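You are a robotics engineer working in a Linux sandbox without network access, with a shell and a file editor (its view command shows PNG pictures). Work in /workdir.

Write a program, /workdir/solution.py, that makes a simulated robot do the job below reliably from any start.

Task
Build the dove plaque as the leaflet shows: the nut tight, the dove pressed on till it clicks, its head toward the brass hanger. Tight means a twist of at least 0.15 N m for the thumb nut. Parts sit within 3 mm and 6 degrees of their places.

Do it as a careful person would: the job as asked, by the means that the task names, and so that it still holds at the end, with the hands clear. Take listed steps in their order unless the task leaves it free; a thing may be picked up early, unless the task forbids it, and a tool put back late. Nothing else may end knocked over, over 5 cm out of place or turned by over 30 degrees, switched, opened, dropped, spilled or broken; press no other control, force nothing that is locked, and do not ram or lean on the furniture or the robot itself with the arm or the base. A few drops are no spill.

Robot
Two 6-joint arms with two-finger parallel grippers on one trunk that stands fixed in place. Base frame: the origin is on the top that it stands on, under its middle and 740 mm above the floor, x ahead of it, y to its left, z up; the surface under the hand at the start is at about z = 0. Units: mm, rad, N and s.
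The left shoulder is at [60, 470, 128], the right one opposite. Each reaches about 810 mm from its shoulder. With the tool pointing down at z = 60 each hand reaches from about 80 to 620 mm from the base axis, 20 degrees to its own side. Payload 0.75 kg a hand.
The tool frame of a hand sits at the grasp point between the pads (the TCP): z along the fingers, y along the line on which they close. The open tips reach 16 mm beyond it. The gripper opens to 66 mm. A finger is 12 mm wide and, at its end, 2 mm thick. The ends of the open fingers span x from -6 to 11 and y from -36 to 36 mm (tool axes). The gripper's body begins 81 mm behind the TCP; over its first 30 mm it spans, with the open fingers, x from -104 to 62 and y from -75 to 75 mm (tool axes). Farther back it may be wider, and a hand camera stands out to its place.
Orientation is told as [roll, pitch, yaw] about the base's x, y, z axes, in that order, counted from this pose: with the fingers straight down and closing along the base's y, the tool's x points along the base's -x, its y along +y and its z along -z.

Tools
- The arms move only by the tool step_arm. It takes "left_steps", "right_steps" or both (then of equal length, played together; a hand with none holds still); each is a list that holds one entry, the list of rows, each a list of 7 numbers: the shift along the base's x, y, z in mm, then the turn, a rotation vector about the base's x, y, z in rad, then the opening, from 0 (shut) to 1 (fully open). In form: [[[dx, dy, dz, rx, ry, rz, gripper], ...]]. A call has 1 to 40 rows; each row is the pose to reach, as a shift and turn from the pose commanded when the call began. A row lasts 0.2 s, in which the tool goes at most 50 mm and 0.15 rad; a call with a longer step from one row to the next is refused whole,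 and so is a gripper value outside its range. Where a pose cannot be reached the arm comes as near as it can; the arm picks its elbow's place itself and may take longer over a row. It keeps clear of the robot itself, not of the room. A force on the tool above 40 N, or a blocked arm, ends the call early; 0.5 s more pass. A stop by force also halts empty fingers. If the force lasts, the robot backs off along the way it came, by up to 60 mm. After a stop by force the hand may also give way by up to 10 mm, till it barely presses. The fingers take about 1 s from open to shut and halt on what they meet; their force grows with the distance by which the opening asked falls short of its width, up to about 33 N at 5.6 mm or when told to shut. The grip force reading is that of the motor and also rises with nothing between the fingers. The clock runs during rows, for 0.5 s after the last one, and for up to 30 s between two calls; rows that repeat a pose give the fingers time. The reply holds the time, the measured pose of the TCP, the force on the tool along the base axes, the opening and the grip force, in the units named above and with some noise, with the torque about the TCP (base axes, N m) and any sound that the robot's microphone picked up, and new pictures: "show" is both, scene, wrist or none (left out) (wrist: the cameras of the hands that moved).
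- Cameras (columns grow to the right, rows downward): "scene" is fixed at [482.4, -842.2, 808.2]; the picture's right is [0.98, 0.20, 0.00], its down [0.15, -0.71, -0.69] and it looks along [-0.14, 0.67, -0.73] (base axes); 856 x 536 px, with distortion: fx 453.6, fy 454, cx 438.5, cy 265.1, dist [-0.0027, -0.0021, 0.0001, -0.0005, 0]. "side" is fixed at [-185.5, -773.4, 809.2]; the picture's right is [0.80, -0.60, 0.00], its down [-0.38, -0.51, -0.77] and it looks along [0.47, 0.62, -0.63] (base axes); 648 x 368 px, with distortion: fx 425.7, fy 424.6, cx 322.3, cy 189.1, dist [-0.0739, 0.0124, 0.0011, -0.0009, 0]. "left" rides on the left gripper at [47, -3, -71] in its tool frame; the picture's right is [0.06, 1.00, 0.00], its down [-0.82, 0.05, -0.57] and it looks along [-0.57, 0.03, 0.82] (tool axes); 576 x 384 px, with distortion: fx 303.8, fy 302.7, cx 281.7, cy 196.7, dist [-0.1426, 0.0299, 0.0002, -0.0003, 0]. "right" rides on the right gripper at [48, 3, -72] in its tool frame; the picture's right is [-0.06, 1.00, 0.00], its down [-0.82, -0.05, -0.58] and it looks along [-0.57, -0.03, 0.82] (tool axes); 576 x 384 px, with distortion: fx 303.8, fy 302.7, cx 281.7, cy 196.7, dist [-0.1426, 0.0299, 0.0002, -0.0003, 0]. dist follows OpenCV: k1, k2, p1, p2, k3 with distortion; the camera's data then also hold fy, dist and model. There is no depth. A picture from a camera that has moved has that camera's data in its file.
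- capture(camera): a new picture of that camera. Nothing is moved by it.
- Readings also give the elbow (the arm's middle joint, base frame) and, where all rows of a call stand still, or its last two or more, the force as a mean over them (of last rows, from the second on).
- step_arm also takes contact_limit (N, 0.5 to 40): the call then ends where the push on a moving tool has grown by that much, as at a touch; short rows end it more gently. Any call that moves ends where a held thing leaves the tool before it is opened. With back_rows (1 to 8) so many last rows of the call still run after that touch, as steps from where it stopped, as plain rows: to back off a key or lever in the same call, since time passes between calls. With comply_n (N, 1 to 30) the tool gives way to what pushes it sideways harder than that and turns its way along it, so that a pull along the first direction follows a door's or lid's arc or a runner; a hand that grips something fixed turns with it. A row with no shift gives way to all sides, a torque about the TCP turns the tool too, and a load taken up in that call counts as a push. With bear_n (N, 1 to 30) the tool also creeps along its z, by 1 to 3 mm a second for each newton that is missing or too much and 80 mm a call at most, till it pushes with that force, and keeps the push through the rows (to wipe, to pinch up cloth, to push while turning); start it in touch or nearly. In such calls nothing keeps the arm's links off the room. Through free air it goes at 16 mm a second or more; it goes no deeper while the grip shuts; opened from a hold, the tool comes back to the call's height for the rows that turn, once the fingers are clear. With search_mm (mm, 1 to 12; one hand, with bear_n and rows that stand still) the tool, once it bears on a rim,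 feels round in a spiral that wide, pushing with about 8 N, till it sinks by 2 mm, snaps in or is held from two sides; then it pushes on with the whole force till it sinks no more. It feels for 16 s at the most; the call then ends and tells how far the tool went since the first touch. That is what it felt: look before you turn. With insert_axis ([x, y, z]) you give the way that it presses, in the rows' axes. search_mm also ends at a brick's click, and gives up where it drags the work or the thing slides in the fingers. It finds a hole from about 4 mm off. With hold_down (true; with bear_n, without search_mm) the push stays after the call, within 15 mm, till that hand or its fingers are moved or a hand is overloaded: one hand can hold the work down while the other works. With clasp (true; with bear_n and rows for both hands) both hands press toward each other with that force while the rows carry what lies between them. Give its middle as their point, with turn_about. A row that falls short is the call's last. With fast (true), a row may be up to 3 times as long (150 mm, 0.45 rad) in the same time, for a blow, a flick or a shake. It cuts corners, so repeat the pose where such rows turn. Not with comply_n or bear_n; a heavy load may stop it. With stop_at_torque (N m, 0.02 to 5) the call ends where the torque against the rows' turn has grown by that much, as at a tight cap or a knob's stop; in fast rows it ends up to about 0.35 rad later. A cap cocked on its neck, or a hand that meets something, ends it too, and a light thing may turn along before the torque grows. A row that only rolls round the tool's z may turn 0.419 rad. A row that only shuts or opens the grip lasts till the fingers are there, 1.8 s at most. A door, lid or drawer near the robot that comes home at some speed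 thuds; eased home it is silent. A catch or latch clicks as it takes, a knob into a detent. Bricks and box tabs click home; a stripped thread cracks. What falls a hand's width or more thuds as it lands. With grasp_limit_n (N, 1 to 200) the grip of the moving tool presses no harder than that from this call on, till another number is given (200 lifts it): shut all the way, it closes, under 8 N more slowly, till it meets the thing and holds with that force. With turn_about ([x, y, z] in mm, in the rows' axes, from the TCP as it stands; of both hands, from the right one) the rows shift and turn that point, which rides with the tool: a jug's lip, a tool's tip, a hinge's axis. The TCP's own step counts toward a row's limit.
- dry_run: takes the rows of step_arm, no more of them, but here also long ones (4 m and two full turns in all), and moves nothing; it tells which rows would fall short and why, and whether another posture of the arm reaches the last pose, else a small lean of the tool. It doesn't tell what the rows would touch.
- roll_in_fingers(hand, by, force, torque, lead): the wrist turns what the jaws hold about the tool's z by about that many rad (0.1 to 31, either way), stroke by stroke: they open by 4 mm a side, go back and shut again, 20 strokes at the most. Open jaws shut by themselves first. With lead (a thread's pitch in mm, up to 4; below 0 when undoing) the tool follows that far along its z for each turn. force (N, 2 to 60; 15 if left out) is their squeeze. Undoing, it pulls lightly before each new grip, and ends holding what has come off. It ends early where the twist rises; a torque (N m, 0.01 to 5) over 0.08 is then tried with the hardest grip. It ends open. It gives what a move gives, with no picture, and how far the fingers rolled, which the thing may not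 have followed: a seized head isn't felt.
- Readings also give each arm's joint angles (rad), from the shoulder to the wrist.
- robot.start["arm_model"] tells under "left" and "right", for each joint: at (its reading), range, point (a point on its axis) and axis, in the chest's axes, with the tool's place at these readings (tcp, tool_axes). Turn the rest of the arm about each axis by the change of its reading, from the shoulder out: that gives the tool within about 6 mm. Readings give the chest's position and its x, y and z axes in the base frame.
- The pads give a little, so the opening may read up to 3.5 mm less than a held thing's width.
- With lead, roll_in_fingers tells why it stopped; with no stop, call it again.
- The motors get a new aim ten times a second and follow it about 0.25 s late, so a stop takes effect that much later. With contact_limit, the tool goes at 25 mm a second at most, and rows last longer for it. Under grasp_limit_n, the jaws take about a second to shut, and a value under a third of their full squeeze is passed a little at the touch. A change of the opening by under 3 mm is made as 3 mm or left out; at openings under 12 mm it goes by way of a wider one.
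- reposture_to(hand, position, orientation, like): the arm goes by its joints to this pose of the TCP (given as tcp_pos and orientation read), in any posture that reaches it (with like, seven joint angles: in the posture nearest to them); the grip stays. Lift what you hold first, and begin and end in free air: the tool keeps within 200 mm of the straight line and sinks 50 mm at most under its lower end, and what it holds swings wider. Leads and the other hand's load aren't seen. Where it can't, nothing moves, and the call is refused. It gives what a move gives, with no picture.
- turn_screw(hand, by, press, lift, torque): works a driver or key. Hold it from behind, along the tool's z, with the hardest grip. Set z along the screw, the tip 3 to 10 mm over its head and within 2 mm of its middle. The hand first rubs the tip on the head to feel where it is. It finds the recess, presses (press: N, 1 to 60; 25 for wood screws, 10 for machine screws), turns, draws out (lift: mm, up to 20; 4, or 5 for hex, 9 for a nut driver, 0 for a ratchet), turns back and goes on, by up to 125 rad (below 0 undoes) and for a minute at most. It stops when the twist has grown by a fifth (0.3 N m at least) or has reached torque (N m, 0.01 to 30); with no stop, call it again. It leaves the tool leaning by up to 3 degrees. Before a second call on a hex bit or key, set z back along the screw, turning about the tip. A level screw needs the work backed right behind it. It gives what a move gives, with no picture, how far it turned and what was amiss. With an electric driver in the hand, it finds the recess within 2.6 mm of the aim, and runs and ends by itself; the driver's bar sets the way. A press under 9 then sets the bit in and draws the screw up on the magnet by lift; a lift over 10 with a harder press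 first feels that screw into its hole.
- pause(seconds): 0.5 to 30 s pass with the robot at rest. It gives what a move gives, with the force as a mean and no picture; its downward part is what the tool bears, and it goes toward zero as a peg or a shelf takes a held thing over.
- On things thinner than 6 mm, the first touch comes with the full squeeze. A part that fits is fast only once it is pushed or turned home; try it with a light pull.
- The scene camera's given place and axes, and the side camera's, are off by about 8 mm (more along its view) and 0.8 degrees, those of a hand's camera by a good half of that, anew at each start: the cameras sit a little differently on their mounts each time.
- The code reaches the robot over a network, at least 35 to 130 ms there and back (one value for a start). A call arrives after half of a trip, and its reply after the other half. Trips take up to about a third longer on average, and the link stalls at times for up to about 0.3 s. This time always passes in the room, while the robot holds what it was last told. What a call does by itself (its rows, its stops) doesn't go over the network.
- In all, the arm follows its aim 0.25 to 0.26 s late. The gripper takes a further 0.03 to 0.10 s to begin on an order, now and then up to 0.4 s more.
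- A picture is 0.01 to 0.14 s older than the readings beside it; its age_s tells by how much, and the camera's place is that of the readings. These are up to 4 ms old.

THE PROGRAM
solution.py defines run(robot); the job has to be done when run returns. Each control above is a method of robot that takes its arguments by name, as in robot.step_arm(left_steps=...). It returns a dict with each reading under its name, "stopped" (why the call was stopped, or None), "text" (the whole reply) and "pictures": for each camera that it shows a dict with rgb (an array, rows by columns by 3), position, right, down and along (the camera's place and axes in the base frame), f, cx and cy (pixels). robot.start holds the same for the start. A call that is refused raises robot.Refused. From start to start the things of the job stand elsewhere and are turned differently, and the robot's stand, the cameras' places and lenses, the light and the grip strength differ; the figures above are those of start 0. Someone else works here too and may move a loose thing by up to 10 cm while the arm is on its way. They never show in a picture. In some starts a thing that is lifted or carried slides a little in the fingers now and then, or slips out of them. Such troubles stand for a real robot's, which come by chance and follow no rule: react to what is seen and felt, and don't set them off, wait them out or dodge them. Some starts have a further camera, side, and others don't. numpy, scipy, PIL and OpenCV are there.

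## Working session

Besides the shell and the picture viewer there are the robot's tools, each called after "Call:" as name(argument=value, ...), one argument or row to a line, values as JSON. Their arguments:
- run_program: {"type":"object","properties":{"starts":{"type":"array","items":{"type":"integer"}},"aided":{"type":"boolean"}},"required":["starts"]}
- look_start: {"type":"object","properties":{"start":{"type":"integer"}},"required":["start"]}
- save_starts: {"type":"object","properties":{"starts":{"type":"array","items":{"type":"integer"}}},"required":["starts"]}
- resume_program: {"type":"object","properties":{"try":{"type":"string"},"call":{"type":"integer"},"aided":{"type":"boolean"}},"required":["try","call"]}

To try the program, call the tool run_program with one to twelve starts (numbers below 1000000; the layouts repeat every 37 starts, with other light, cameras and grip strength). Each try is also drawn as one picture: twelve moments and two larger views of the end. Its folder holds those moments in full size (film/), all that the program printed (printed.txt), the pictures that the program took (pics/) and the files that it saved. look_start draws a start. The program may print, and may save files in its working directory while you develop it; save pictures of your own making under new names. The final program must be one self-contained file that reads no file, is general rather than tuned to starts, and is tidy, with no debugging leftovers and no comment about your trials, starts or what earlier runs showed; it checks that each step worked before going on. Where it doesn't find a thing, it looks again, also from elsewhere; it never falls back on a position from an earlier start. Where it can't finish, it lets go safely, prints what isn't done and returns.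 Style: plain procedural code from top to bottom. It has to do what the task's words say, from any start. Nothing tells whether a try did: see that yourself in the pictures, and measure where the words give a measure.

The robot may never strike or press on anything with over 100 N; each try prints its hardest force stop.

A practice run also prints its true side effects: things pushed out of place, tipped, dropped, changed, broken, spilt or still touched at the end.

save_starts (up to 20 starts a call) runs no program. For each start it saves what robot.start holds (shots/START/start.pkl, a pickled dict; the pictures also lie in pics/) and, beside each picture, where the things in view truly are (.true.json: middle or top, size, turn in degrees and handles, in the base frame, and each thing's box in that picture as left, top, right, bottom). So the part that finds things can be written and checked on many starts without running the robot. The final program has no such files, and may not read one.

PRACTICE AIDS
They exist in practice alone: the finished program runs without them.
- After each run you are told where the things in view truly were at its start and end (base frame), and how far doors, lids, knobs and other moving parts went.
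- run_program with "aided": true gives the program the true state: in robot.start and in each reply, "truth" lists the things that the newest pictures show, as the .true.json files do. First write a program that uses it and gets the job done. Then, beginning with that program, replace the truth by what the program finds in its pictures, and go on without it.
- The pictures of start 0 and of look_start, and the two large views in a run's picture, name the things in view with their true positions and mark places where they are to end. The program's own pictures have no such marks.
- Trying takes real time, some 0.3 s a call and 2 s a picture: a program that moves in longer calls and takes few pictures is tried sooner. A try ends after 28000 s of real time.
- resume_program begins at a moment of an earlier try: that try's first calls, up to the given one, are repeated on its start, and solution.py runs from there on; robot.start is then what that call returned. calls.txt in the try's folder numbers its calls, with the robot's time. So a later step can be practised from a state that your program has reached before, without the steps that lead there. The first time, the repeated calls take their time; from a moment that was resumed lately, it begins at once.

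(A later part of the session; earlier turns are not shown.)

```bash
cd /workdir && cat src/70_find*
```

```text
# ---------------------------------------------------------------- finding the things

SURVEY_CENTRE, SURVEY_RADIUS = (300, 0), 700
RAYS = ("long ray", "short ray")


def plate_scene(table, frame=np.eye(4)):
    """The plate at a pose, with what has been put on it."""
    return [(MODELS["plate"], frame)] + [(MODELS[thing.kind], frame @ thing.seat) for thing in table.fitted]


def fit_plate(shot, table, frame, spread, reaches, others=()):
    """Fits the plate by its own edges and, once the disc hides its teeth, by those of the plainer things on it."""
    scene = plate_scene(table, frame)
    helpers = [number for number, thing in enumerate(table.fitted, 1) if thing.kind != "long ray" and len(table.fitted) > 12]
    return fit_thing([shot], scene + list(others), [0] + helpers, leash(spread), reaches, riders=range(len(scene)))


def stripes_agree(shot, frame):
    """Whether the stripes that should be white at this pose of the plate are paler than the others."""
    points = [[carry(flat(0, 0, k * SLOT_ANGLE), (r, 0, PLATE_TOP)) for r in range(63, 90, 3)] for k in range(12)]
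    pixels = pixels_of(shot, frame, points)
    maps = colour_maps(shot)
    shown = 1 - sample(np.maximum(maps[FINGER], maps[BLUE]), pixels, outside=1) + 1e-6
    paleness = sample(shot.rgb[..., 2] / (shot.rgb[..., 0] + 5), pixels)
    return np.average(paleness[::2], weights=shown[::2]) >= np.average(paleness[1::2], weights=shown[1::2])


def see_plate(shot, table, others=(), rough=False):
    """Fits the plate in a shot, searching round its last place if need be. Its yaw is told within a sixth of a turn."""
    spread = [30, 30, 30, 0.1, 0.1, 0.1] if rough else [10, 10, 3, 0.01, 0.01, 0.1]

    def fits():
        if not rough:
            yield fit_plate(shot, table, table.plate, spread, (7, 5, 3, 1.5), others)
        yaws = yaw_of(table.plate) + np.radians(np.arange(-15, 15, 3))
        for _, frame in search([shot], plate_scene(table), BLUE, PLATE_TOP, table.plate[:2, 3], 130, yaws, 2, (0, 12))[:3]:
            if not stripes_agree(shot, frame):
                frame = frame @ flat(0, 0, np.copysign(SLOT_ANGLE, yaw_of(inv(frame) @ table.plate)))
            yield fit_plate(shot, table, frame, spread, (7, 7, 7, 5, 3, 1.5), others)

    passable = []
    for fit in fits():
        if fit.count > 60 and fit.share > (0.7 if rough else 0.55):
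            passable.append(fit)
            if fit.share > 0.75:
                break
    return max(passable, key=lambda fit: fit.share, default=None)


def watch_plate(shot, table, others=()):
    """Notes where a shot shows the plate; gives its pose with the height and tilt that the arm's errors lend it."""
    fit = see_plate(shot, table, others=others)
    if fit is None:
        raise Lost("the back plate is not where it was")
    print("  plate", shot.n, "share %.2f n %d" % (fit.share, fit.count), six(inv(table.plate) @ fit.frame) * K6)  # DEV
    table.plate = levelled(fit.frame)
    return fit.frame


def plate_views(arm, table):
    """Looks at the plate from many sides; gives the readings and the fit of each view."""
    views = []
    for roll, distance, lean in ((-2.4, 260, 0), (-1.2, 380, 0.55), (0, 430, 0.55), (1.2, 380, 0.55), (2.9, 400, 1.1),
                                 (2.4, 240, 0), (0, 260, 0)):
        tool = view_pose(arm, table, table.plate[:3, 3], distance, roll, lean)
        if tool is not None:
            travel(arm, table, tool)
            shot = look(arm)
            fit = see_plate(shot, table, rough=True)
            if fit:
                table.plate = levelled(fit.frame)
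                views.append((arm, shot.joints, altered(fit, frame=inv(shot.camera) @ fit.frame)))
    return views


def corrected(arm, values):
    """An arm's stand, joint errors and camera mount, changed by 17 numbers."""
    stand = pose(SHOULDER[arm.hand] + values[12:15], (*values[15:17], 0)) @ pose(-SHOULDER[arm.hand])
    return stand, values[:6], arm.mount @ from_six(values[6:12])


def calibrate(arms, table):
    """Finds how each arm's readings are off from views of the plate, which lies level on the table."""
    views = [view for arm in arms for view in plate_views(arm, table)]
    slack = np.diag([0.3 ** 2] * 3 + [0.0015 ** 2] * 3)
    weights = [np.linalg.cholesky(inv(0.5 * inv(fit.information + 1e-6 * np.eye(6)) + slack)).T for _, _, fit in views]
    own = [0.025, 0.015, 0.015, 0.04, 0.03, 0.04] + [0.8] * 3 + [0.006] * 3 + [4, 4, 3, 0.006, 0.006]
    spread = np.array(own + own + [50, 50, 0.2])

    def misses(scaled):
        values = scaled * spread
        plate = table.plate @ flat(*values[34:])
        changes = {arm.hand: corrected(arm, part) for arm, part in zip(arms, values[:34].reshape(2, 17))}
        result = [scaled]
        for (arm, joints, fit), weight in zip(views, weights):
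            stand, errors, mount = changes[arm.hand]
            result.append(weight @ six(inv(stand @ tool_pose(arm.hand, joints + errors) @ mount @ fit.frame) @ plate))
        return np.concatenate(result)

    solution = least_squares(misses, np.zeros(len(spread)))
    values = solution.x * spread
    print("calibration", len(views), "cost %.1f" % solution.cost, norm(solution.fun[37:].reshape(-1, 6), axis=1))  # DEV
    if solution.cost > 12 * len(views) or min(sum(view[0] is arm for view in views) for arm in arms) < 4:
        raise Mishap("the views of the plate do not agree")
    table.plate, table.calibrated = table.plate @ flat(*values[34:]), True
    for arm, part in zip(arms, values[:34].reshape(2, 17)):
        arm.stand, arm.errors, arm.mount = corrected(arm, part)
        take_readings(arm, arm.reply)


# For each kind of loose thing: how many there are, its tone, the height of its face and in how many turns it is sought.
KINDS = {"long ray": (6, GOLD, 10, 48), "short ray": (6, WHITE, 10, 40), "disc": (1, RED, 5, 1), "nut": (1, GOLD, 8, 1),
         "dove": (1, WHITE, 7, 40)}
LYING = leash([10, 10, 1, 0.005, 0.005, 0.2])


def best_views(shots, kind, frame):
    """The shots that show a place best, three at most."""
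    outline = np.insert(MODELS[kind][0].corners, 2, 8, axis=1)
    shown = [1 - sample(colour_maps(shot)[FINGER], pixels_of(shot, frame, [outline]), 1).mean() for shot in shots]
    merit = np.array([share ** 3 * sharpness(shot, frame[:3, 3]) for shot, share in zip(shots, shown)])
    return [shots[index] for index in np.argsort(-merit)[:3] if merit[index] >= 0.3 * merit.max()]


def sightings(shots, kind, centre, radius, step, by_colour):
    """Where things of a kind seem to lie on the table round a place, each with a merit of 1 at best."""
    count, tone, z, turns = KINDS[kind]
    yaws = np.arange(turns) * 2 * np.pi / turns
    places = search(shots, [(MODELS[kind], np.eye(4))], tone, z, centre, radius, yaws, step, (3, 12), by_colour)
    found = []
    for score, frame in places[:3 * count + 5 if by_colour else 40]:
        fits = [fit_part([shot], [], kind, frame, LYING) for shot in best_views(shots, kind, frame)]
        found.append(Record(kind=kind, frame=max(fits, key=lambda fit: fit.count).frame,
                            merit=(score + np.mean([fit.share for fit in fits])) / 2))
    return found


def middle_of(kind):
    return np.array([np.mean(FOOTPRINTS[kind], axis=0)[0], 0, 0])


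def height_of(thing):
    return carry(thing.frame, middle_of(thing.kind))[2]


def fit_askew(shots, kind, frame):
    """Fits a thing that the first shot shows about at a pose, but that may lie on others or, if a ray, on its edge."""
    middle = middle_of(kind) + (0, 0, KINDS[kind][2])
    sight = shots[0].camera[:3, 3] - carry(frame, middle)
    guesses = [shifted(frame, sight / sight[2] * (z - carry(frame, middle_of(kind))[2])) for z in (0, 10, 20)]
    if kind in RAYS:
        guesses += [levelled(guesses[1]) @ pose((0, 6 * side, 6.4), (0, -0.07, 0)) @ pose(turn=(side * np.pi / 2, 0, 0))
                    for side in (1, -1)]
    fit = max((fit_part(shots, [], kind, guess, leash([4, 4, 4, 0.05, 0.1, 0.1], middle), (12, 8, 5, 3, 1.5))
               for guess in guesses), key=lambda fit: fit.share * min(fit.count, 60))
    print("  askew", kind, shots[0].n, "share %.2f n %d tilt %.2f" % (fit.share, fit.count, tilt_of(fit.frame)), carry(fit.frame, middle_of(kind) + (0, 0, 6)), truth_near(fit.frame))  # DEV
    if tilt_of(fit.frame) > 1.2:
        fit.frame = levelled(fit.frame @ pose((0, 0, RAY_HEIGHT / 2)))
    return Record(kind=kind, frame=fit.frame, merit=fit.share * (fit.count > 30))


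def find_stray(shots, kind, centre, known):
    """Seeks a thing in any posture round a place, in close shots from several sides; None if only known ones show."""
    _, tone, z, turns = KINDS[kind]
    yaws = np.arange(turns) * 2 * np.pi / turns
    middle = pose(middle_of(kind))

    def is_new(frame):
        return all(apart(frame @ middle, thing.frame @ middle) > 15 or abs(np.sin(yaw_of(inv(frame) @ thing.frame))) > 0.25
                   and kind in RAYS for thing in known if thing.kind == kind)

    for by_colour in (True, False):
        places = search(shots[:1], [(MODELS[kind], np.eye(4))], tone, z + 10, centre, 140, yaws, 2, (3, 12), by_colour)
        frames = [raised(frame, 10) for score, frame in places if score > 0.3 and is_new(frame)]
        found = [thing for thing in (fit_askew(shots, kind, frame) for frame in frames[:4])
                 if thing.merit > 0.6 and height_of(thing) > -5 and is_new(thing.frame)]
        if found:
            return max(found, key=lambda thing: thing.merit)
    return None


def opened(mask, width):
    return cv2.morphologyEx(mask, cv2.MORPH_OPEN, cv2.getStructuringElement(cv2.MORPH_ELLIPSE, (width, width)))


def map_table(shots, table):
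    """Finds the table top's outline, and the leaflet as the largest thing that stands on it."""
    half, step = SURVEY_RADIUS // 4, 4
    corner = np.array(SURVEY_CENTRE) - half * step

    def largest(mask):
        patches = cv2.findContours(mask, cv2.RETR_EXTERNAL, cv2.CHAIN_APPROX_NONE)[0]
        if not patches:
            raise Mishap("the table top and the leaflet were not made out")
        return max(patches, key=cv2.contourArea)

    bare = opened((cv2.medianBlur(overhead(shots, TABLE, SURVEY_CENTRE, half, step, 0)[0], 3) > 0.4).astype(np.uint8), 5)
    hull = cv2.convexHull(largest(bare))
    table.outline = (hull * step + corner).astype(np.float32)
    covered = opened(cv2.fillConvexPoly(np.zeros_like(bare), hull, 1) & (1 - bare), 19)
    corners = cv2.boxPoints(cv2.minAreaRect(largest(covered))) * step + corner
    start, end = min(zip(corners, np.roll(corners, 1, axis=0)), key=lambda side: side[0][0] + side[1][0])
    table.leaflet = flat(*(start + end) / 2, np.arctan((start[0] - end[0]) / (end[1] - start[1])))
    table.leaflet_width = norm(end - start)


def still_to_fit(table, kind):
    return KINDS[kind][0] - sum(thing.kind == kind for thing in table.fitted)


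def on_plate(table):
    return [Record(kind=thing.kind, frame=table.plate @ thing.seat) for thing in table.fitted]


def missing(table, loose):
    """The kinds of which fewer are loose than are still to be fitted."""
    return [kind for kind in KINDS if sum(thing.kind == kind for thing in loose) < still_to_fit(table, kind)]


def list_loose(shots, table):
    """The likeliest sightings on the table top that do not overlap, no more of a kind than are still to be fitted.

    Long rays have the first claim, since part of one looks much like a short ray.
    """
    built = [Record(kind="plate", frame=table.plate)] + on_plate(table)
    found, loose = [], []
    for by_colour in (True, False):
        found += [thing for kind in missing(table, loose)
                  for thing in sightings(shots, kind, SURVEY_CENTRE, SURVEY_RADIUS, 3, by_colour)]
        loose = []
        for thing in sorted(found, key=lambda thing: -thing.merit - 0.1 * (thing.kind == "long ray")):
            footprint = circles(thing.kind, thing.frame)
            if (thing.merit > 0.62 and thing.kind in missing(table, loose) and has_room(table, footprint, -10)
                    and not in_the_way(loose + built, footprint, -7)):
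                loose.append(thing)
    return loose


def look_round(arm, table):
    """Shots of the arm's side of the table from high by its own foot; each survey takes them from other places."""
    turn = 0.3 * np.sin(2.0 * table.surveys)
    views = [(bearing, 1.0) for bearing in (0.0, 0.55, 1.1, 1.6)] + [(bearing, 0.55) for bearing in (1.7, 0.9, 0.2)]
    shots = []
    arm.grip = 1.0
    for bearing, lean in views:
        tool = polar(arm, inward(arm) * (bearing + turn), 275, 310) @ pose(turn=(0, -lean, 0)) @ DOWN @ flat(0, 0, 2.85)
        if can_take(arm, table, tool):
            travel(arm, table, tool)
            shots.append(look(arm))
    return shots


def look_closely(arms, table, place):
    """Seeks what is missing round a place, where it may have fallen onto other things."""
    arm = min(arms, key=lambda arm: reach_of(arm, place))
    shots = []
    for roll_angle in (-1.8, 0, 1.8):
        tool = view_pose(arm, table, levelled(place)[:3, 3], 300, roll_angle, 0)
        if tool is not None:
            travel(arm, table, tool)
            shots.append(look(arm))
    for first in range(len(shots)):
        for kind in missing(table, table.loose):
            stray = find_stray(shots[first:] + shots[:first], kind, place[:2, 3], table.loose + on_plate(table))
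            table.loose += [stray] if stray else []


def survey(arms, table):
    """Looks over the whole table, up to three times, for the plate and for all that is still to be fitted."""
    shots, searched = [], []
    for _ in range(3):
        shots += [shot for arm in arms for shot in look_round(arm, table)]
        table.surveys += 1
        places = search(shots, plate_scene(table), BLUE, PLATE_TOP, SURVEY_CENTRE, 400, [0], 4, (40, 70))
        if not places:
            continue
        table.plate = flat(*places[0][1][:2, 3], yaw_of(table.plate))
        if not table.calibrated:
            calibrate(arms, table)
            for shot in shots:
                shot.camera = true_tool(shot.arm, shot.joints) @ shot.arm.mount
        else:
            watch_plate(best_views(shots, "plate", table.plate)[0], table)
        map_table(shots, table)
        table.loose, table.known = list_loose(shots, table), True
        print("survey", [(t.kind[:4], round(float(t.merit), 2)) for t in table.loose], six(table.leaflet))  # DEV
        for place in [table.last_seen, table.plate] + [thing.frame for thing in table.loose if searched]:
            if missing(table, table.loose) and place is not None and all(apart(place, other) > 80 for other in searched):
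                look_closely(arms, table, place)
                searched.append(place)
        if not missing(table, table.loose):
            return
    if not table.known:
        raise Mishap("the back plate was not found")
```

```bash
cd /workdir && cat src/80_hands*
```

```text
# ---------------------------------------------------------------- taking things and laying them down

FINGERTIPS = np.array([3.0, 0.0, 16.0])
ANY_TURN = [(turn, 0, 0.0) for turn in np.arange(16) * np.pi / 8]
RAY_TURNS = [(turn, 0, abs(turn)) for turn in (0, 0.14, -0.14, 0.4, -0.4, 0.7, -0.7)]
RAY_TURNS += [(0, 25, 1.2), (0, -25, 1.2), (np.pi, 0, 1.2), (np.pi, 25, 1.4), (np.pi, -25, 1.4)]
# How each kind is taken: where the fingertips go, in its axes; how wide it is there; how wide the fingers
# open for it; and the hand's turns about the upright, each with a shift along the thing and what speaks against it.
GRIPS = {
    "long ray": Record(spot=(47, 0, 2), width=18.5, opening=35, turns=RAY_TURNS),
    "short ray": Record(spot=(34, 0, 2), width=15.5, opening=32, turns=RAY_TURNS),
    "disc": Record(spot=(0, 0, 9), width=38, opening=56, turns=ANY_TURN),
    "nut": Record(spot=(0, 0, 2), width=27.5, opening=44, turns=ANY_TURN),
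    "dove": Record(spot=(0, 0, 6.3), width=22, opening=38, turns=[(np.pi, 0, 0.0), (0, 0, 0.3)]),
    "plate": Record(spot=(0, 0, 26), width=6, opening=34, turns=ANY_TURN),
}


def upright_grasp(kind):
    return pose(GRIPS[kind].spot) @ DOWN @ pose(-FINGERTIPS)


def grasps(kind):
    """The tool poses in which a thing can be taken, in its axes, each with what speaks against it."""
    grip = GRIPS[kind]
    for turn, along, cost in grip.turns:
        for pitch in (0, 0.15, -0.15, 0.3, -0.3, 0.5, -0.5, 0.7, -0.7):
            for sideways in (0, 0.15, -0.15, 0.3, -0.3) if grip.turns is not ANY_TURN else (0,):
                rise = 5 * abs(np.sin(pitch)) + (grip.opening / 2 - 2) * abs(np.sin(sideways))
                upright = shifted(pose(grip.spot, (0, 0, turn)), (along, 0, rise)) @ DOWN
                yield (cost + (1 + abs(pitch) + 2 * abs(sideways)) * bool(pitch or sideways),
                       upright @ pose(turn=(sideways, 0, 0)) @ pose(turn=(0, pitch, 0)) @ pose(-FINGERTIPS))


def crowding(table, thing, tool):
    """By how much other loose things reach into the room that the fingers need beside a thing."""
    places = [(3, side * (GRIPS[thing.kind].width / 2 + 4), 10) for side in (1, -1)]
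    fingers = np.c_[carry(tool, places)[:, :2], (5, 5)]
    return -min([0] + [gap_between(fingers, circles(other.kind, other.frame)) for other in table.loose
                       if other is not thing and height_of(other) > height_of(thing) - 5])


def plan_grasp(arms, table, thing, suits=lambda arm, grasp: True):
    """The best arm and grasp for a thing among those that suit its purpose; None if there is none."""
    choices = []
    for cost, grasp in grasps(thing.kind):
        tool = thing.frame @ grasp
        for arm in arms:
            if reach_of(arm, tool) < 760 and can_take(arm, table, tool, 0.02) and suits(arm, grasp):
                effort = reach_of(arm, tool) / 2000 + abs(aim(arm, tool)[5]) / 30
                choices.append((cost + effort + 0.35 * crowding(table, thing, tool), arm, grasp))
    for _, arm, grasp in sorted(choices, key=lambda choice: choice[0]):
        if clears_itself(arm, table, thing.frame @ grasp):
            return arm, grasp
    return None


def look_across(arm, table):
    """Another shot of what is under the hand, with the camera swung round to one side."""
    for angle in np.outer((1.4, 0.9, 0.5), (-1, 1)).ravel() * np.copysign(1, arm.joints[5]):
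        way = np.linspace(arm.joints, arm.joints + (0, 0, 0, 0, 0, angle), 5)[1:]
        if abs(way[-1][5]) < JOINT_HIGH[5] and all(can_take(arm, table, true_tool(arm, joints)) for joints in way):
            move_joints(arm, [way[-1]])
            break
    return look(arm)


def see_thing(arm, table, thing):
    """Finds a loose thing from close above, where it lay or near by; gives the shot."""
    shot = look(arm)
    fit = fit_part([shot], [], thing.kind, thing.frame, LYING, (10, 6, 3, 1.5))
    print("  see", thing.kind, shot.n, "share %.2f n %d" % (fit.share, fit.count), six(inv(thing.frame) @ fit.frame) * K6)  # DEV
    if fit.share > 0.8 and fit.count > 25 and height_of(thing) < 3:
        thing.frame = fit.frame
        return shot
    shots = [shot, look_across(arm, table)]
    seen = fit_askew(shots, thing.kind, thing.frame)
    if seen.merit < 0.7:
        known = [other for other in table.loose + on_plate(table) if other is not thing]
        seen = find_stray(shots, thing.kind, carry(thing.frame, middle_of(thing.kind))[:2], known) or seen
    if seen.merit < 0.6:
        raise Lost(f"the {thing.kind} is not where it was")
    thing.frame = seen.frame if height_of(seen) > 3 else levelled(seen.frame)
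    return shot


def shoulder_to(arm, height, point):
    """The tool's pose if the shoulder alone turned till a point in tool axes is at that height."""
    joints = arm.joints.copy()
    for _ in range(3):
        place = true_tool(arm, joints) @ pose(point)
        joints[1] += (place[2, 3] - height) / reach_of(arm, place)
    return true_tool(arm, joints)


def reach_down(arm, tool):
    """Goes down to a pose, after the joints have settled by the shoulder alone, but straight where its arc is too flat."""
    if reach_of(arm, tool) < 260:
        move(arm, raised(tool, 20))
        if apart(arm.tool, tool) > 1.5:
            settle(arm, aim(arm, raised(tool, arm.tool[2, 3] - tool[2, 3])))
        move(arm, raised(tool, 6), step=6)
    else:
        move_joints(arm, [aim(arm, tool) - (0, 20 / reach_of(arm, tool), 0, 0, 0, 0)])
        for _ in range(3):
            if apart(shoulder_to(arm, tool[2, 3], (0, 0, 0)), tool) > 1.5:
                hover(arm, tool, 20)
    left = lower(arm, arm.tool[2, 3] - tool[2, 3], 4)
    print("  down", arm.tool[:3, 3] - tool[:3, 3], "reach %.0f" % reach_of(arm, tool), bearing_down(arm))  # DEV
    if left > 2.5 or apart(arm.tool, tool) > 6:
        raise Lost("the fingers did not get down round the thing")


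def is_holding(arm):
    return arm.held is not None and arm.gap > GRIPS[arm.held.kind].width / 2


def close_on(arm, thing, grasp):
    """Lowers the open fingers round a thing and shuts them, which draws it into their middle.

    A ray that stands on its edge is noted as held half turned over, so that it falls flat when it is laid down.
    """
    grip = GRIPS[thing.kind]
    reach_down(arm, thing.frame @ grasp)
    set_grip(arm, 0)
    print("  gap", arm.gap, arm.tool[:3, 3] - (thing.frame @ grasp)[:3, 3])  # DEV
    if abs(arm.gap - grip.width + 0.5) > (8 if thing.kind in RAYS else 3):
        raise Lost(f"the fingers did not shut on the {thing.kind}")
    spot = inv(arm.tool) @ thing.frame @ pose(grip.spot)
    upright = pose(spot[:3, 3] * (1, 0, 1), (0, np.arctan2(-spot[0, 2], -spot[2, 2]), 0)) @ DOWN
    turn = yaw_of(inv(upright) @ spot)
    turn = turn if grip.turns is ANY_TURN else np.pi * round(turn / np.pi)
    arm.held, arm.hold = thing, upright @ flat(0, 0, turn) @ inv(pose(grip.spot))
    if thing.kind in RAYS and arm.gap < RAY_HEIGHT + 0.8 and grasp[0, 3] > grip.spot[0] - 12:
        arm.hold = arm.hold @ pose(turn=(0.75, 0, 0)) @ pose((0, 0, -8))


def see_held(arm, shot, scene):
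    """Measures how the thing sits in the fingers, where it may have swivelled or slid; the scene lies behind it."""
    shape = kind = arm.held.kind
    spot = pose(GRIPS[kind].spot) @ pose((0, 0, 4))
    if kind == "long ray":
        shot, scene, shape = altered(shot, rgb=yellowness(shot)), [], "long ray's face"
    play = 0.01 if kind == "nut" else 0.06

    def fitted(slide, sag, swivel):
        frame = arm.tool @ arm.hold @ spot @ pose((slide, 0, -sag), (0, swivel, 0)) @ inv(spot)
        return fit_part([shot], scene, shape, frame, leash([3, 1, 0.15, 0.01, play, 0.06], spot[:3, 3]), (16, 12, 6, 3, 2))

    fit = first = fitted(0, 0, 0)
    if fit.share < 0.8:
        other = max((fitted(slide, sag, swivel * play) for slide, sag in ((0, 0), (0, 3), (0, 6), (6, 0), (-6, 0))
                     for swivel in (0, 2, -2, 4.5, -4.5)), key=lambda fit: fit.share * fit.count)
        fit = other if other.share * other.count > 1.35 * fit.share * fit.count else fit
    print("  held", shot.n, "share %.2f %.2f n %d" % (first.share, fit.share, fit.count), six(inv(arm.tool @ arm.hold @ spot) @ fit.frame @ spot) * K6, arm.gap)  # DEV
    if fit.share < 0.45:
        raise Mishap(f"the {kind} has shifted in the fingers")
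    arm.hold = inv(arm.tool) @ fit.frame


def between_neighbours(shot, thing, grasp):
    """Shifts a grasp and sets its opening so that each finger comes down where the shot shows bare table."""
    grip = GRIPS[thing.kind]
    skew = abs(np.sin(yaw_of(grasp))) if thing.kind in RAYS else 0
    usual, distances = grip.opening / 2 + 9 * skew, np.arange(0, 40, 0.5)
    allowed = (distances > grip.width / 2 - 3) & (distances < usual + 4)
    places = []
    for side in (1, -1):
        tips = [[(x, side * (distance + 1), 6) for x in range(-3, 12, 2)] for distance in distances]
        taken = sample(colour_maps(shot)[NOT_TABLE], pixels_of(shot, thing.frame @ grasp, tips)).max(axis=1)
        cost = np.minimum(gaussian_filter1d(taken, 5), 0.6) + 0.01 * abs(distances - usual)
        places.append(distances[allowed][cost[allowed].argmin()])
    print("  fingers", places)  # DEV
    return grasp @ pose((0, (places[0] - places[1]) / 2, 0)), sum(places)


def pick(arm, table, thing, grasp):
    """Looks at a loose thing from above and takes it."""
    planned = table.last_seen = thing.frame
    arm.grip = 1.0
    travel(arm, table, thing.frame @ grasp, above=80)
    shot = see_thing(arm, table, thing)
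    if GRIPS[thing.kind].turns is ANY_TURN:
        thing.frame = thing.frame @ flat(0, 0, yaw_of(inv(thing.frame) @ planned))
    change = six(inv(planned) @ thing.frame)
    if norm(change[:3]) > 20 or norm(change[3:]) > 0.3 or not can_take(arm, table, thing.frame @ grasp):
        raise Mishap(f"the {thing.kind} lies otherwise than was thought")
    grasp, opening = between_neighbours(shot, thing, grasp)
    arm.grip = min(1.0, opening / 66)
    if abs(arm.joints[5] - shot.joints[5]) > 0.1:
        travel(arm, table, thing.frame @ grasp, above=80)
    close_on(arm, thing, grasp)


def held_height(arm):
    return carry(arm.tool @ arm.hold, GRIPS[arm.held.kind].spot * np.array([1, 1, 0]))[2]


def let_go(arm, wider=10.0):
    """Opens the fingers a little and draws them off upward."""
    arm.held = None
    set_grip(arm, arm.gap + wider)
    move_joints(arm, line(arm, arm.joints, (0, 0, 25)), step=12)


def lay_down(arm, place):
    """Lowers the held thing onto the table at a place and lets it go."""
    move(arm, raised(place @ inv(arm.hold), 4), step=12)
    lower(arm, held_height(arm) - 1, 2)
    arm.held.frame = levelled(arm.tool @ arm.hold)
    let_go(arm)


def free_place(arm, table):
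    """A place on the table for the held thing from where it is easily taken again."""
    thing = arm.held
    taken = [other for other in table.loose if other is not thing]
    taken += [Record(kind="plaque", frame=frame) for frame in (table.plate, table.bench)]
    spot = pose(GRIPS[thing.kind].spot * np.array([1, 1, 0]))
    places = [polar(arm, inward(arm) * bearing, reach, 0) @ flat(0, 0, turn) @ inv(spot)
              for bearing in np.arange(-0.4, 1.9, 0.12) for reach in range(230, 540, 35)
              for turn in np.linspace(-2.4, 2.4, 7)]
    now = arm.tool @ arm.hold
    places.sort(key=lambda place: apart(place, now) + 20 * abs(yaw_of(inv(now) @ place)))
    for gap in (30, 15):
        for place in places:
            footprint = circles(thing.kind, place)
            if (not in_the_way(taken, footprint, gap) and has_room(table, footprint, 2.5 * gap)
                    and can_take(arm, table, place @ inv(arm.hold), 0.1) and norm((place @ spot)[:2, 3]) > 175):
                return place
    raise Mishap(f"there is no room for the {thing.kind}")


def put_aside(arm, table):
    place = free_place(arm, table)
    print("  aside", arm.held.kind, six(place))  # DEV
    travel(arm, table, place @ inv(arm.hold), above=20)
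    lay_down(arm, place)


def take(arms, table, thing, suits=lambda arm, grasp: True):
    """Takes a loose thing as well as it can be had; gives the arm that holds it."""
    plan = plan_grasp(arms, table, thing, suits)
    if plan is None:
        raise Mishap(f"the {thing.kind} cannot be reached")
    print("take", thing.kind, plan[0].hand, six(thing.frame), "tilt %.2f" % tilt_of(plan[1]), "call", plan[0].robot.calls)  # DEV
    pick(plan[0], table, thing, plan[1])
    return plan[0]
```

```bash
cd /workdir && cat src/85_rays*
```

```text
# ---------------------------------------------------------------- the plate and its rays

RIM = np.array([60.0, 0.0, 0.0])


def slot_seat(number):
    """Where a ray lies on the plate. The even slots are marked white, the odd ones gold."""
    return flat(0, 0, number * SLOT_ANGLE) @ pose((SLOT_END + 0.7, 0, PLATE_TOP))


def empty_slots(table, kind):
    filled = [thing.slot for thing in table.fitted if thing.kind == kind]
    return [number for number in range(kind == "long ray", 12, 2) if number not in filled]


def slots_in_reach(arm, table, plate, kind, spare=0.0):
    return {number for number in empty_slots(table, kind)
            if can_take(arm, table, raised(plate @ slot_seat(number) @ upright_grasp(kind), 8), spare)}


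def nearer_arm(arms, thing):
    return min(arms, key=lambda arm: reach_of(arm, thing.frame @ pose(GRIPS[thing.kind].spot)))


def serves(arms, table, plate, kind, spare=0.0):
    """Whether, with the plate in this pose, there is a slot for each ray of a kind in reach of the arm nearer to it."""
    slots = [slots_in_reach(arm, table, plate, kind, spare) for arm in arms]
    owners = [nearer_arm(arms, thing) for thing in table.loose if thing.kind == kind]
    return (len(slots[0] | slots[1]) == len(empty_slots(table, kind))
            and all(len(own) >= owners.count(arm) for arm, own in zip(arms, slots)))


def choose_bench(arms, table):
    """A pose for the plate between the two arms in which all its rays can be fitted."""
    def cost(plate):
        crowd = len(in_the_way(table.loose, circles("plaque", plate), 12))
        stretch = max(reach_of(arm, plate) for arm in arms)
        return crowd + stretch / 5 + 2 * abs(yaw_of(inv(table.plate) @ plate))

    plates = sorted((flat(x, y, yaw_of(table.plate) + turn) for x in range(200, 290, 10) for y in range(-30, 31, 10)
                     for turn in np.radians(np.arange(-30, 30, 5))), key=cost)
    for kinds, spare in ((RAYS, 0.13), (RAYS, 0.06), (RAYS[:1] if still_to_fit(table, RAYS[0]) else RAYS[1:], 0.03)):
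        for plate in plates:
            if has_room(table, circles("plaque", plate), 5) and all(serves(arms, table, plate, kind, spare) for kind in kinds):
                return plate
    raise Mishap("there is no place where the arms reach all the slots")


def move_plate(arms, table):
    """Takes the plate by its bolt to the bench: over the loose parts while it is empty, else along the table."""
    plate = Record(kind="plate", frame=table.plate)
    plan = plan_grasp(arms, table, plate, lambda arm, grasp: can_take(arm, table, table.bench @ grasp, 0.02)
                      and abs(aim(arm, table.bench @ grasp)[5] - aim(arm, table.plate @ grasp)[5]) < 2)
    if plan is None:
        raise Mishap("the back plate cannot be reached")
    arm, grasp = plan
    print("move plate", arm.hand, six(table.plate), six(table.bench), "tilt %.2f" % tilt_of(grasp), "call", arm.robot.calls)  # DEV
    arm.grip = GRIPS["plate"].opening / 66
    travel(arm, table, plate.frame @ grasp, above=70)
    seen = watch_plate(look(arm), table)
    if apart(seen, plate.frame) > 15:
        raise Mishap("the back plate lies otherwise than was thought")
    plate.frame = seen
    close_on(arm, plate, grasp)
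    lift = 0 if table.fitted else 32
    way = six(inv(table.plate) @ table.bench)
    stops = [table.plate @ from_six(way * share) for share in np.linspace(0, 1, int(norm(way[:2]) / 40) + 2)]
    move(arm, *[raised(stop, lift) @ inv(arm.hold) for stop in stops], step=6 if table.fitted else 15)
    lay_down(arm, table.bench)
    table.plate = plate.frame
    travel(arm, table, plate.frame @ grasp, above=70)
    watch_plate(look(arm), table)


def see_both(arm, table):
    """Measures the plate and the held thing in one shot; gives the plate's pose."""
    if not is_holding(arm):
        raise Lost(f"the {arm.held.kind} has slipped out of the fingers")
    shot = look(arm)
    plate = watch_plate(shot, table, [(MODELS[arm.held.kind], arm.tool @ arm.hold)])
    see_held(arm, shot, plate_scene(table, plate))
    return plate


def held_from(arm, goal):
    """How the held thing lies in the axes of a pose that it is to take."""
    return six(inv(goal) @ arm.tool @ arm.hold)


def line_up(arm, entry, slack):
    """Settles the arm till sinking would take the held thing to its entry; tells whether it had been near that before."""
    misses = []
    for _ in range(6):
        misses.append(six(inv(entry) @ shoulder_to(arm, entry[2, 3], arm.hold[:3, 3]) @ arm.hold))
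        print("  miss", misses[-1] * K6, "height %.1f" % held_from(arm, entry)[2])  # DEV
        if (abs(misses[-1][:2]) < slack).all() and norm(misses[-1][3:]) < 0.025:
            break
        hover(arm, entry @ inv(arm.hold), 12)
    return norm(misses[0][:2]) < 6


def dip_into_slot(arm, table, seat):
    """Lines the held ray's dovetail up over its slot and lowers it slowly, wagging it so that it finds its way in."""
    entry = seat @ pose((0.6, 0, TEETH_TOP - PLATE_TOP - 1.5), (0, -0.015, 0))
    if apart(arm.tool, table.plate @ entry @ inv(arm.hold)) > 12:
        travel(arm, table, table.plate @ entry @ inv(arm.hold), above=18)
    for _ in range(6):
        hover(arm, table.plate @ entry @ inv(arm.hold), 12)
        plate = see_both(arm, table)
        tool = plate @ entry @ inv(arm.hold)
        if not can_take(arm, table, tool) or tilt_of(arm.hold) > 0.18:
            break
        if apart(tool, arm.tool) > 12:
            travel(arm, table, tool, above=18)
        elif line_up(arm, plate @ entry, (0.7, 0.5)):
            lower(arm, held_from(arm, plate @ entry)[2] - 3.5, 0)
            sink(arm, held_from(arm, plate @ seat)[2], wags=0.04 * np.sin(np.arange(31) * np.pi / 3))
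            print("  dipped", held_from(arm, plate @ seat) * K6)  # DEV
            return
    raise Mishap(f"the {arm.held.kind} cannot be put in as it is held")


def push_home(arm, seat, beyond):
    """Pushes the held ray down and against its slot's end, since a long ray that lies farther out tips over the rim."""
    push = (held_from(arm, seat)[0] + beyond) / HAND_LENGTH
    turn_wrist(arm, [(0, push / 2, 0), (0, push, 0)])
    print("  pushed", held_from(arm, seat) * K6)  # DEV
    farthest = min(held_from(arm, seat)[0], -0.7)
    lower(arm, held_from(arm, seat)[2] + 0.5, 2)
    for _ in range(4):
        print("  sunk", held_from(arm, seat) * K6)  # DEV
        if held_from(arm, seat)[0] > farthest + 1.3 - beyond:
            turn_wrist(arm, [(0, 0.003, 0.01), (0, 0.006, -0.01), (0, 0.008, 0)])
    lower(arm, held_from(arm, seat)[2], 1)
    press(arm, 2 * beyond)


def seat_ray(arm, table, seat):
    """Works the held ray into its slot till it is seen to lie on the slot's floor; lifts it again if it lands on the teeth."""
    for _ in range(3):
        dip_into_slot(arm, table, seat)
        for pushes in range(4):
            goal = see_both(arm, table) @ seat
            off = held_from(arm, goal)
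            print("  home" if pushes else "  seen", off * K6, truth_near(arm.tool @ arm.hold))  # DEV
            if pushes and abs(off[1]) < 1 and off[2] < 5.5 and off[4] < 0.06:
                return
            if abs(off[1]) > 0.9 or off[2] > 6.5 or pushes == 3:
                break
            push_home(arm, goal, 2.5 if arm.held.kind == "long ray" else 0.7)
        ease(arm)
        sink(arm, -16)
    raise Mishap(f"the {arm.held.kind} did not go into its slot")


def look_down(arm):
    """A shot with open fingers from straight above where the hand is."""
    arm.grip = 1.0
    move_joints(arm, line(arm, arm.joints, (0, 0, 55)))
    return look(arm)


def note_fitted(table, thing, seat):
    thing.seat = seat
    table.loose.remove(thing)
    table.fitted.append(thing)
    table.inspected = False


def in_plate_axes(shot, table, others=()):
    """The shot with its camera's pose told in the axes of the plate that it shows."""
    return altered(shot, camera=inv(watch_plate(shot, table, others)) @ shot.camera)


def see_slot(shots, table, number):
    """The ray in a slot, as shots from several sides show it in the plate's axes; None if there is none."""
    kind, seat = RAYS[1 - number % 2], slot_seat(number)
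    scene = plate_scene(Record(fitted=[ray for ray in table.fitted if ray.slot != number]))
    fit = max((fit_part(shots, scene, kind, seat @ pose(RIM, (0, tip, 0)) @ pose(-RIM),
                        leash([1, 0.7, 0.1, 0.003, 0.02, 0.03], RIM)) for tip in (0, 0.09, 0.18)), key=lambda fit: fit.share)
    off = six(inv(seat @ pose(RIM)) @ fit.frame @ pose(RIM))
    print("  SLOT", number, shots[0].n, len(shots), "share %.2f n %d" % (fit.share, fit.count), off * K6, truth_near(table.plate @ fit.frame))  # DEV
    if fit.share < 0.55:
        return None
    return Record(kind=kind, slot=number, seat=fit.frame, frame=table.plate @ fit.frame,
                  flat=norm(off[:3]) < 2.8 and off[4] < 0.11)


def check_ray(arm, table, thing, number):
    """Looks from two sides whether a ray lies flat in its slot, and notes it as fitted if so."""
    expected = [(MODELS[thing.kind], table.plate @ slot_seat(number))]
    shots = [in_plate_axes(shot, table, expected) for shot in (look_down(arm), look_across(arm, table))]
    ray = see_slot(shots, table, number)
    if ray is None:
        raise Lost(f"the {thing.kind} is not in its slot")
    thing.frame, thing.slot = ray.frame, number
    if not ray.flat:
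        raise Mishap(f"the {thing.kind} does not lie flat in its slot")
    note_fitted(table, thing, ray.seat)


def busy_arm(arms, table):
    return min(arms, key=lambda arm: apart(arm.tool, table.plate))


def view_plate(arm, table, roll_angle, lean):
    """Goes to look at the whole plate; gives the shot in the plate's axes."""
    tool = view_pose(arm, table, table.plate[:3, 3], 300, roll_angle, lean)
    if tool is None:
        raise Mishap("there is no place from where to look at the plate")
    arm.grip = 1.0
    travel(arm, table, tool)
    return in_plate_axes(look(arm), table)


def inspect_rays(arms, table):
    """Looks at all slots from both sides. A ray that lies flat in one counts as fitted, one that has tipped as loose."""
    shots = [view_plate(arm, table, roll_angle, 0.4)
             for arm in sorted(arms, key=lambda arm: apart(arm.tool, table.plate)) for roll_angle in (1.3, -1.3)]
    rays = list(filter(None, (see_slot(shots, table, number) for number in range(12))))
    table.fitted = [ray for ray in rays if ray.flat]
    table.loose = [thing for thing in table.loose if not in_the_way(rays, circles(thing.kind, thing.frame), -12)]
    table.loose += [ray for ray in rays if not ray.flat]
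    table.inspected = True


def fit_ray(arms, table, kind):
    """Does the next thing toward fitting the rays of a kind: clears the bench, brings the plate there or fits a ray."""
    rays = [thing for thing in table.loose if thing.kind == kind]
    if not rays:
        raise Lost(f"a {kind} is missing")
    ready = serves(arms, table, table.plate, kind, 0.02) and has_room(table, circles("plaque", table.plate), 0)
    if ready and (table.fitted or serves(arms, table, table.plate, RAYS[1], 0.04)):
        table.bench = table.plate
    else:
        table.bench = choose_bench(arms, table)
    crowd = [thing for thing in table.loose if height_of(thing) > 3]
    crowd += in_the_way(table.loose, circles("plaque", table.bench), 0 if table.bench is table.plate else 12)
    if crowd:
        put_aside(take(arms, table, crowd[0]), table)
    elif table.bench is not table.plate:
        move_plate(arms, table)
    else:
        owners = [nearer_arm(arms, thing) for thing in rays]
        arm = min(owners, key=owners.count)
        thing = min((ray for ray, owner in zip(rays, owners) if owner is arm),
                    key=lambda ray: crowding(table, ray, ray.frame @ upright_grasp(kind)))
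        take([arm], table, thing)
        awry = six(arm.hold @ upright_grasp(kind))
        if norm(awry[:3]) > 9 or norm(awry[3:]) > 0.1:
            put_aside(arm, table)
            return
        shared = slots_in_reach(arm.other, table, table.plate, kind, 0.02)
        number = min(slots_in_reach(arm, table, table.plate, kind, 0.02),
                     key=lambda number: (number in shared, reach_of(arm, table.plate @ slot_seat(number))))
        print(" slot", number, "reach %.0f" % reach_of(arm, table.plate @ slot_seat(number) @ upright_grasp(kind)))  # DEV
        seat_ray(arm, table, slot_seat(number))
        ease(arm)
        let_go(arm, 8)
        check_ray(arm, table, thing, number)
```

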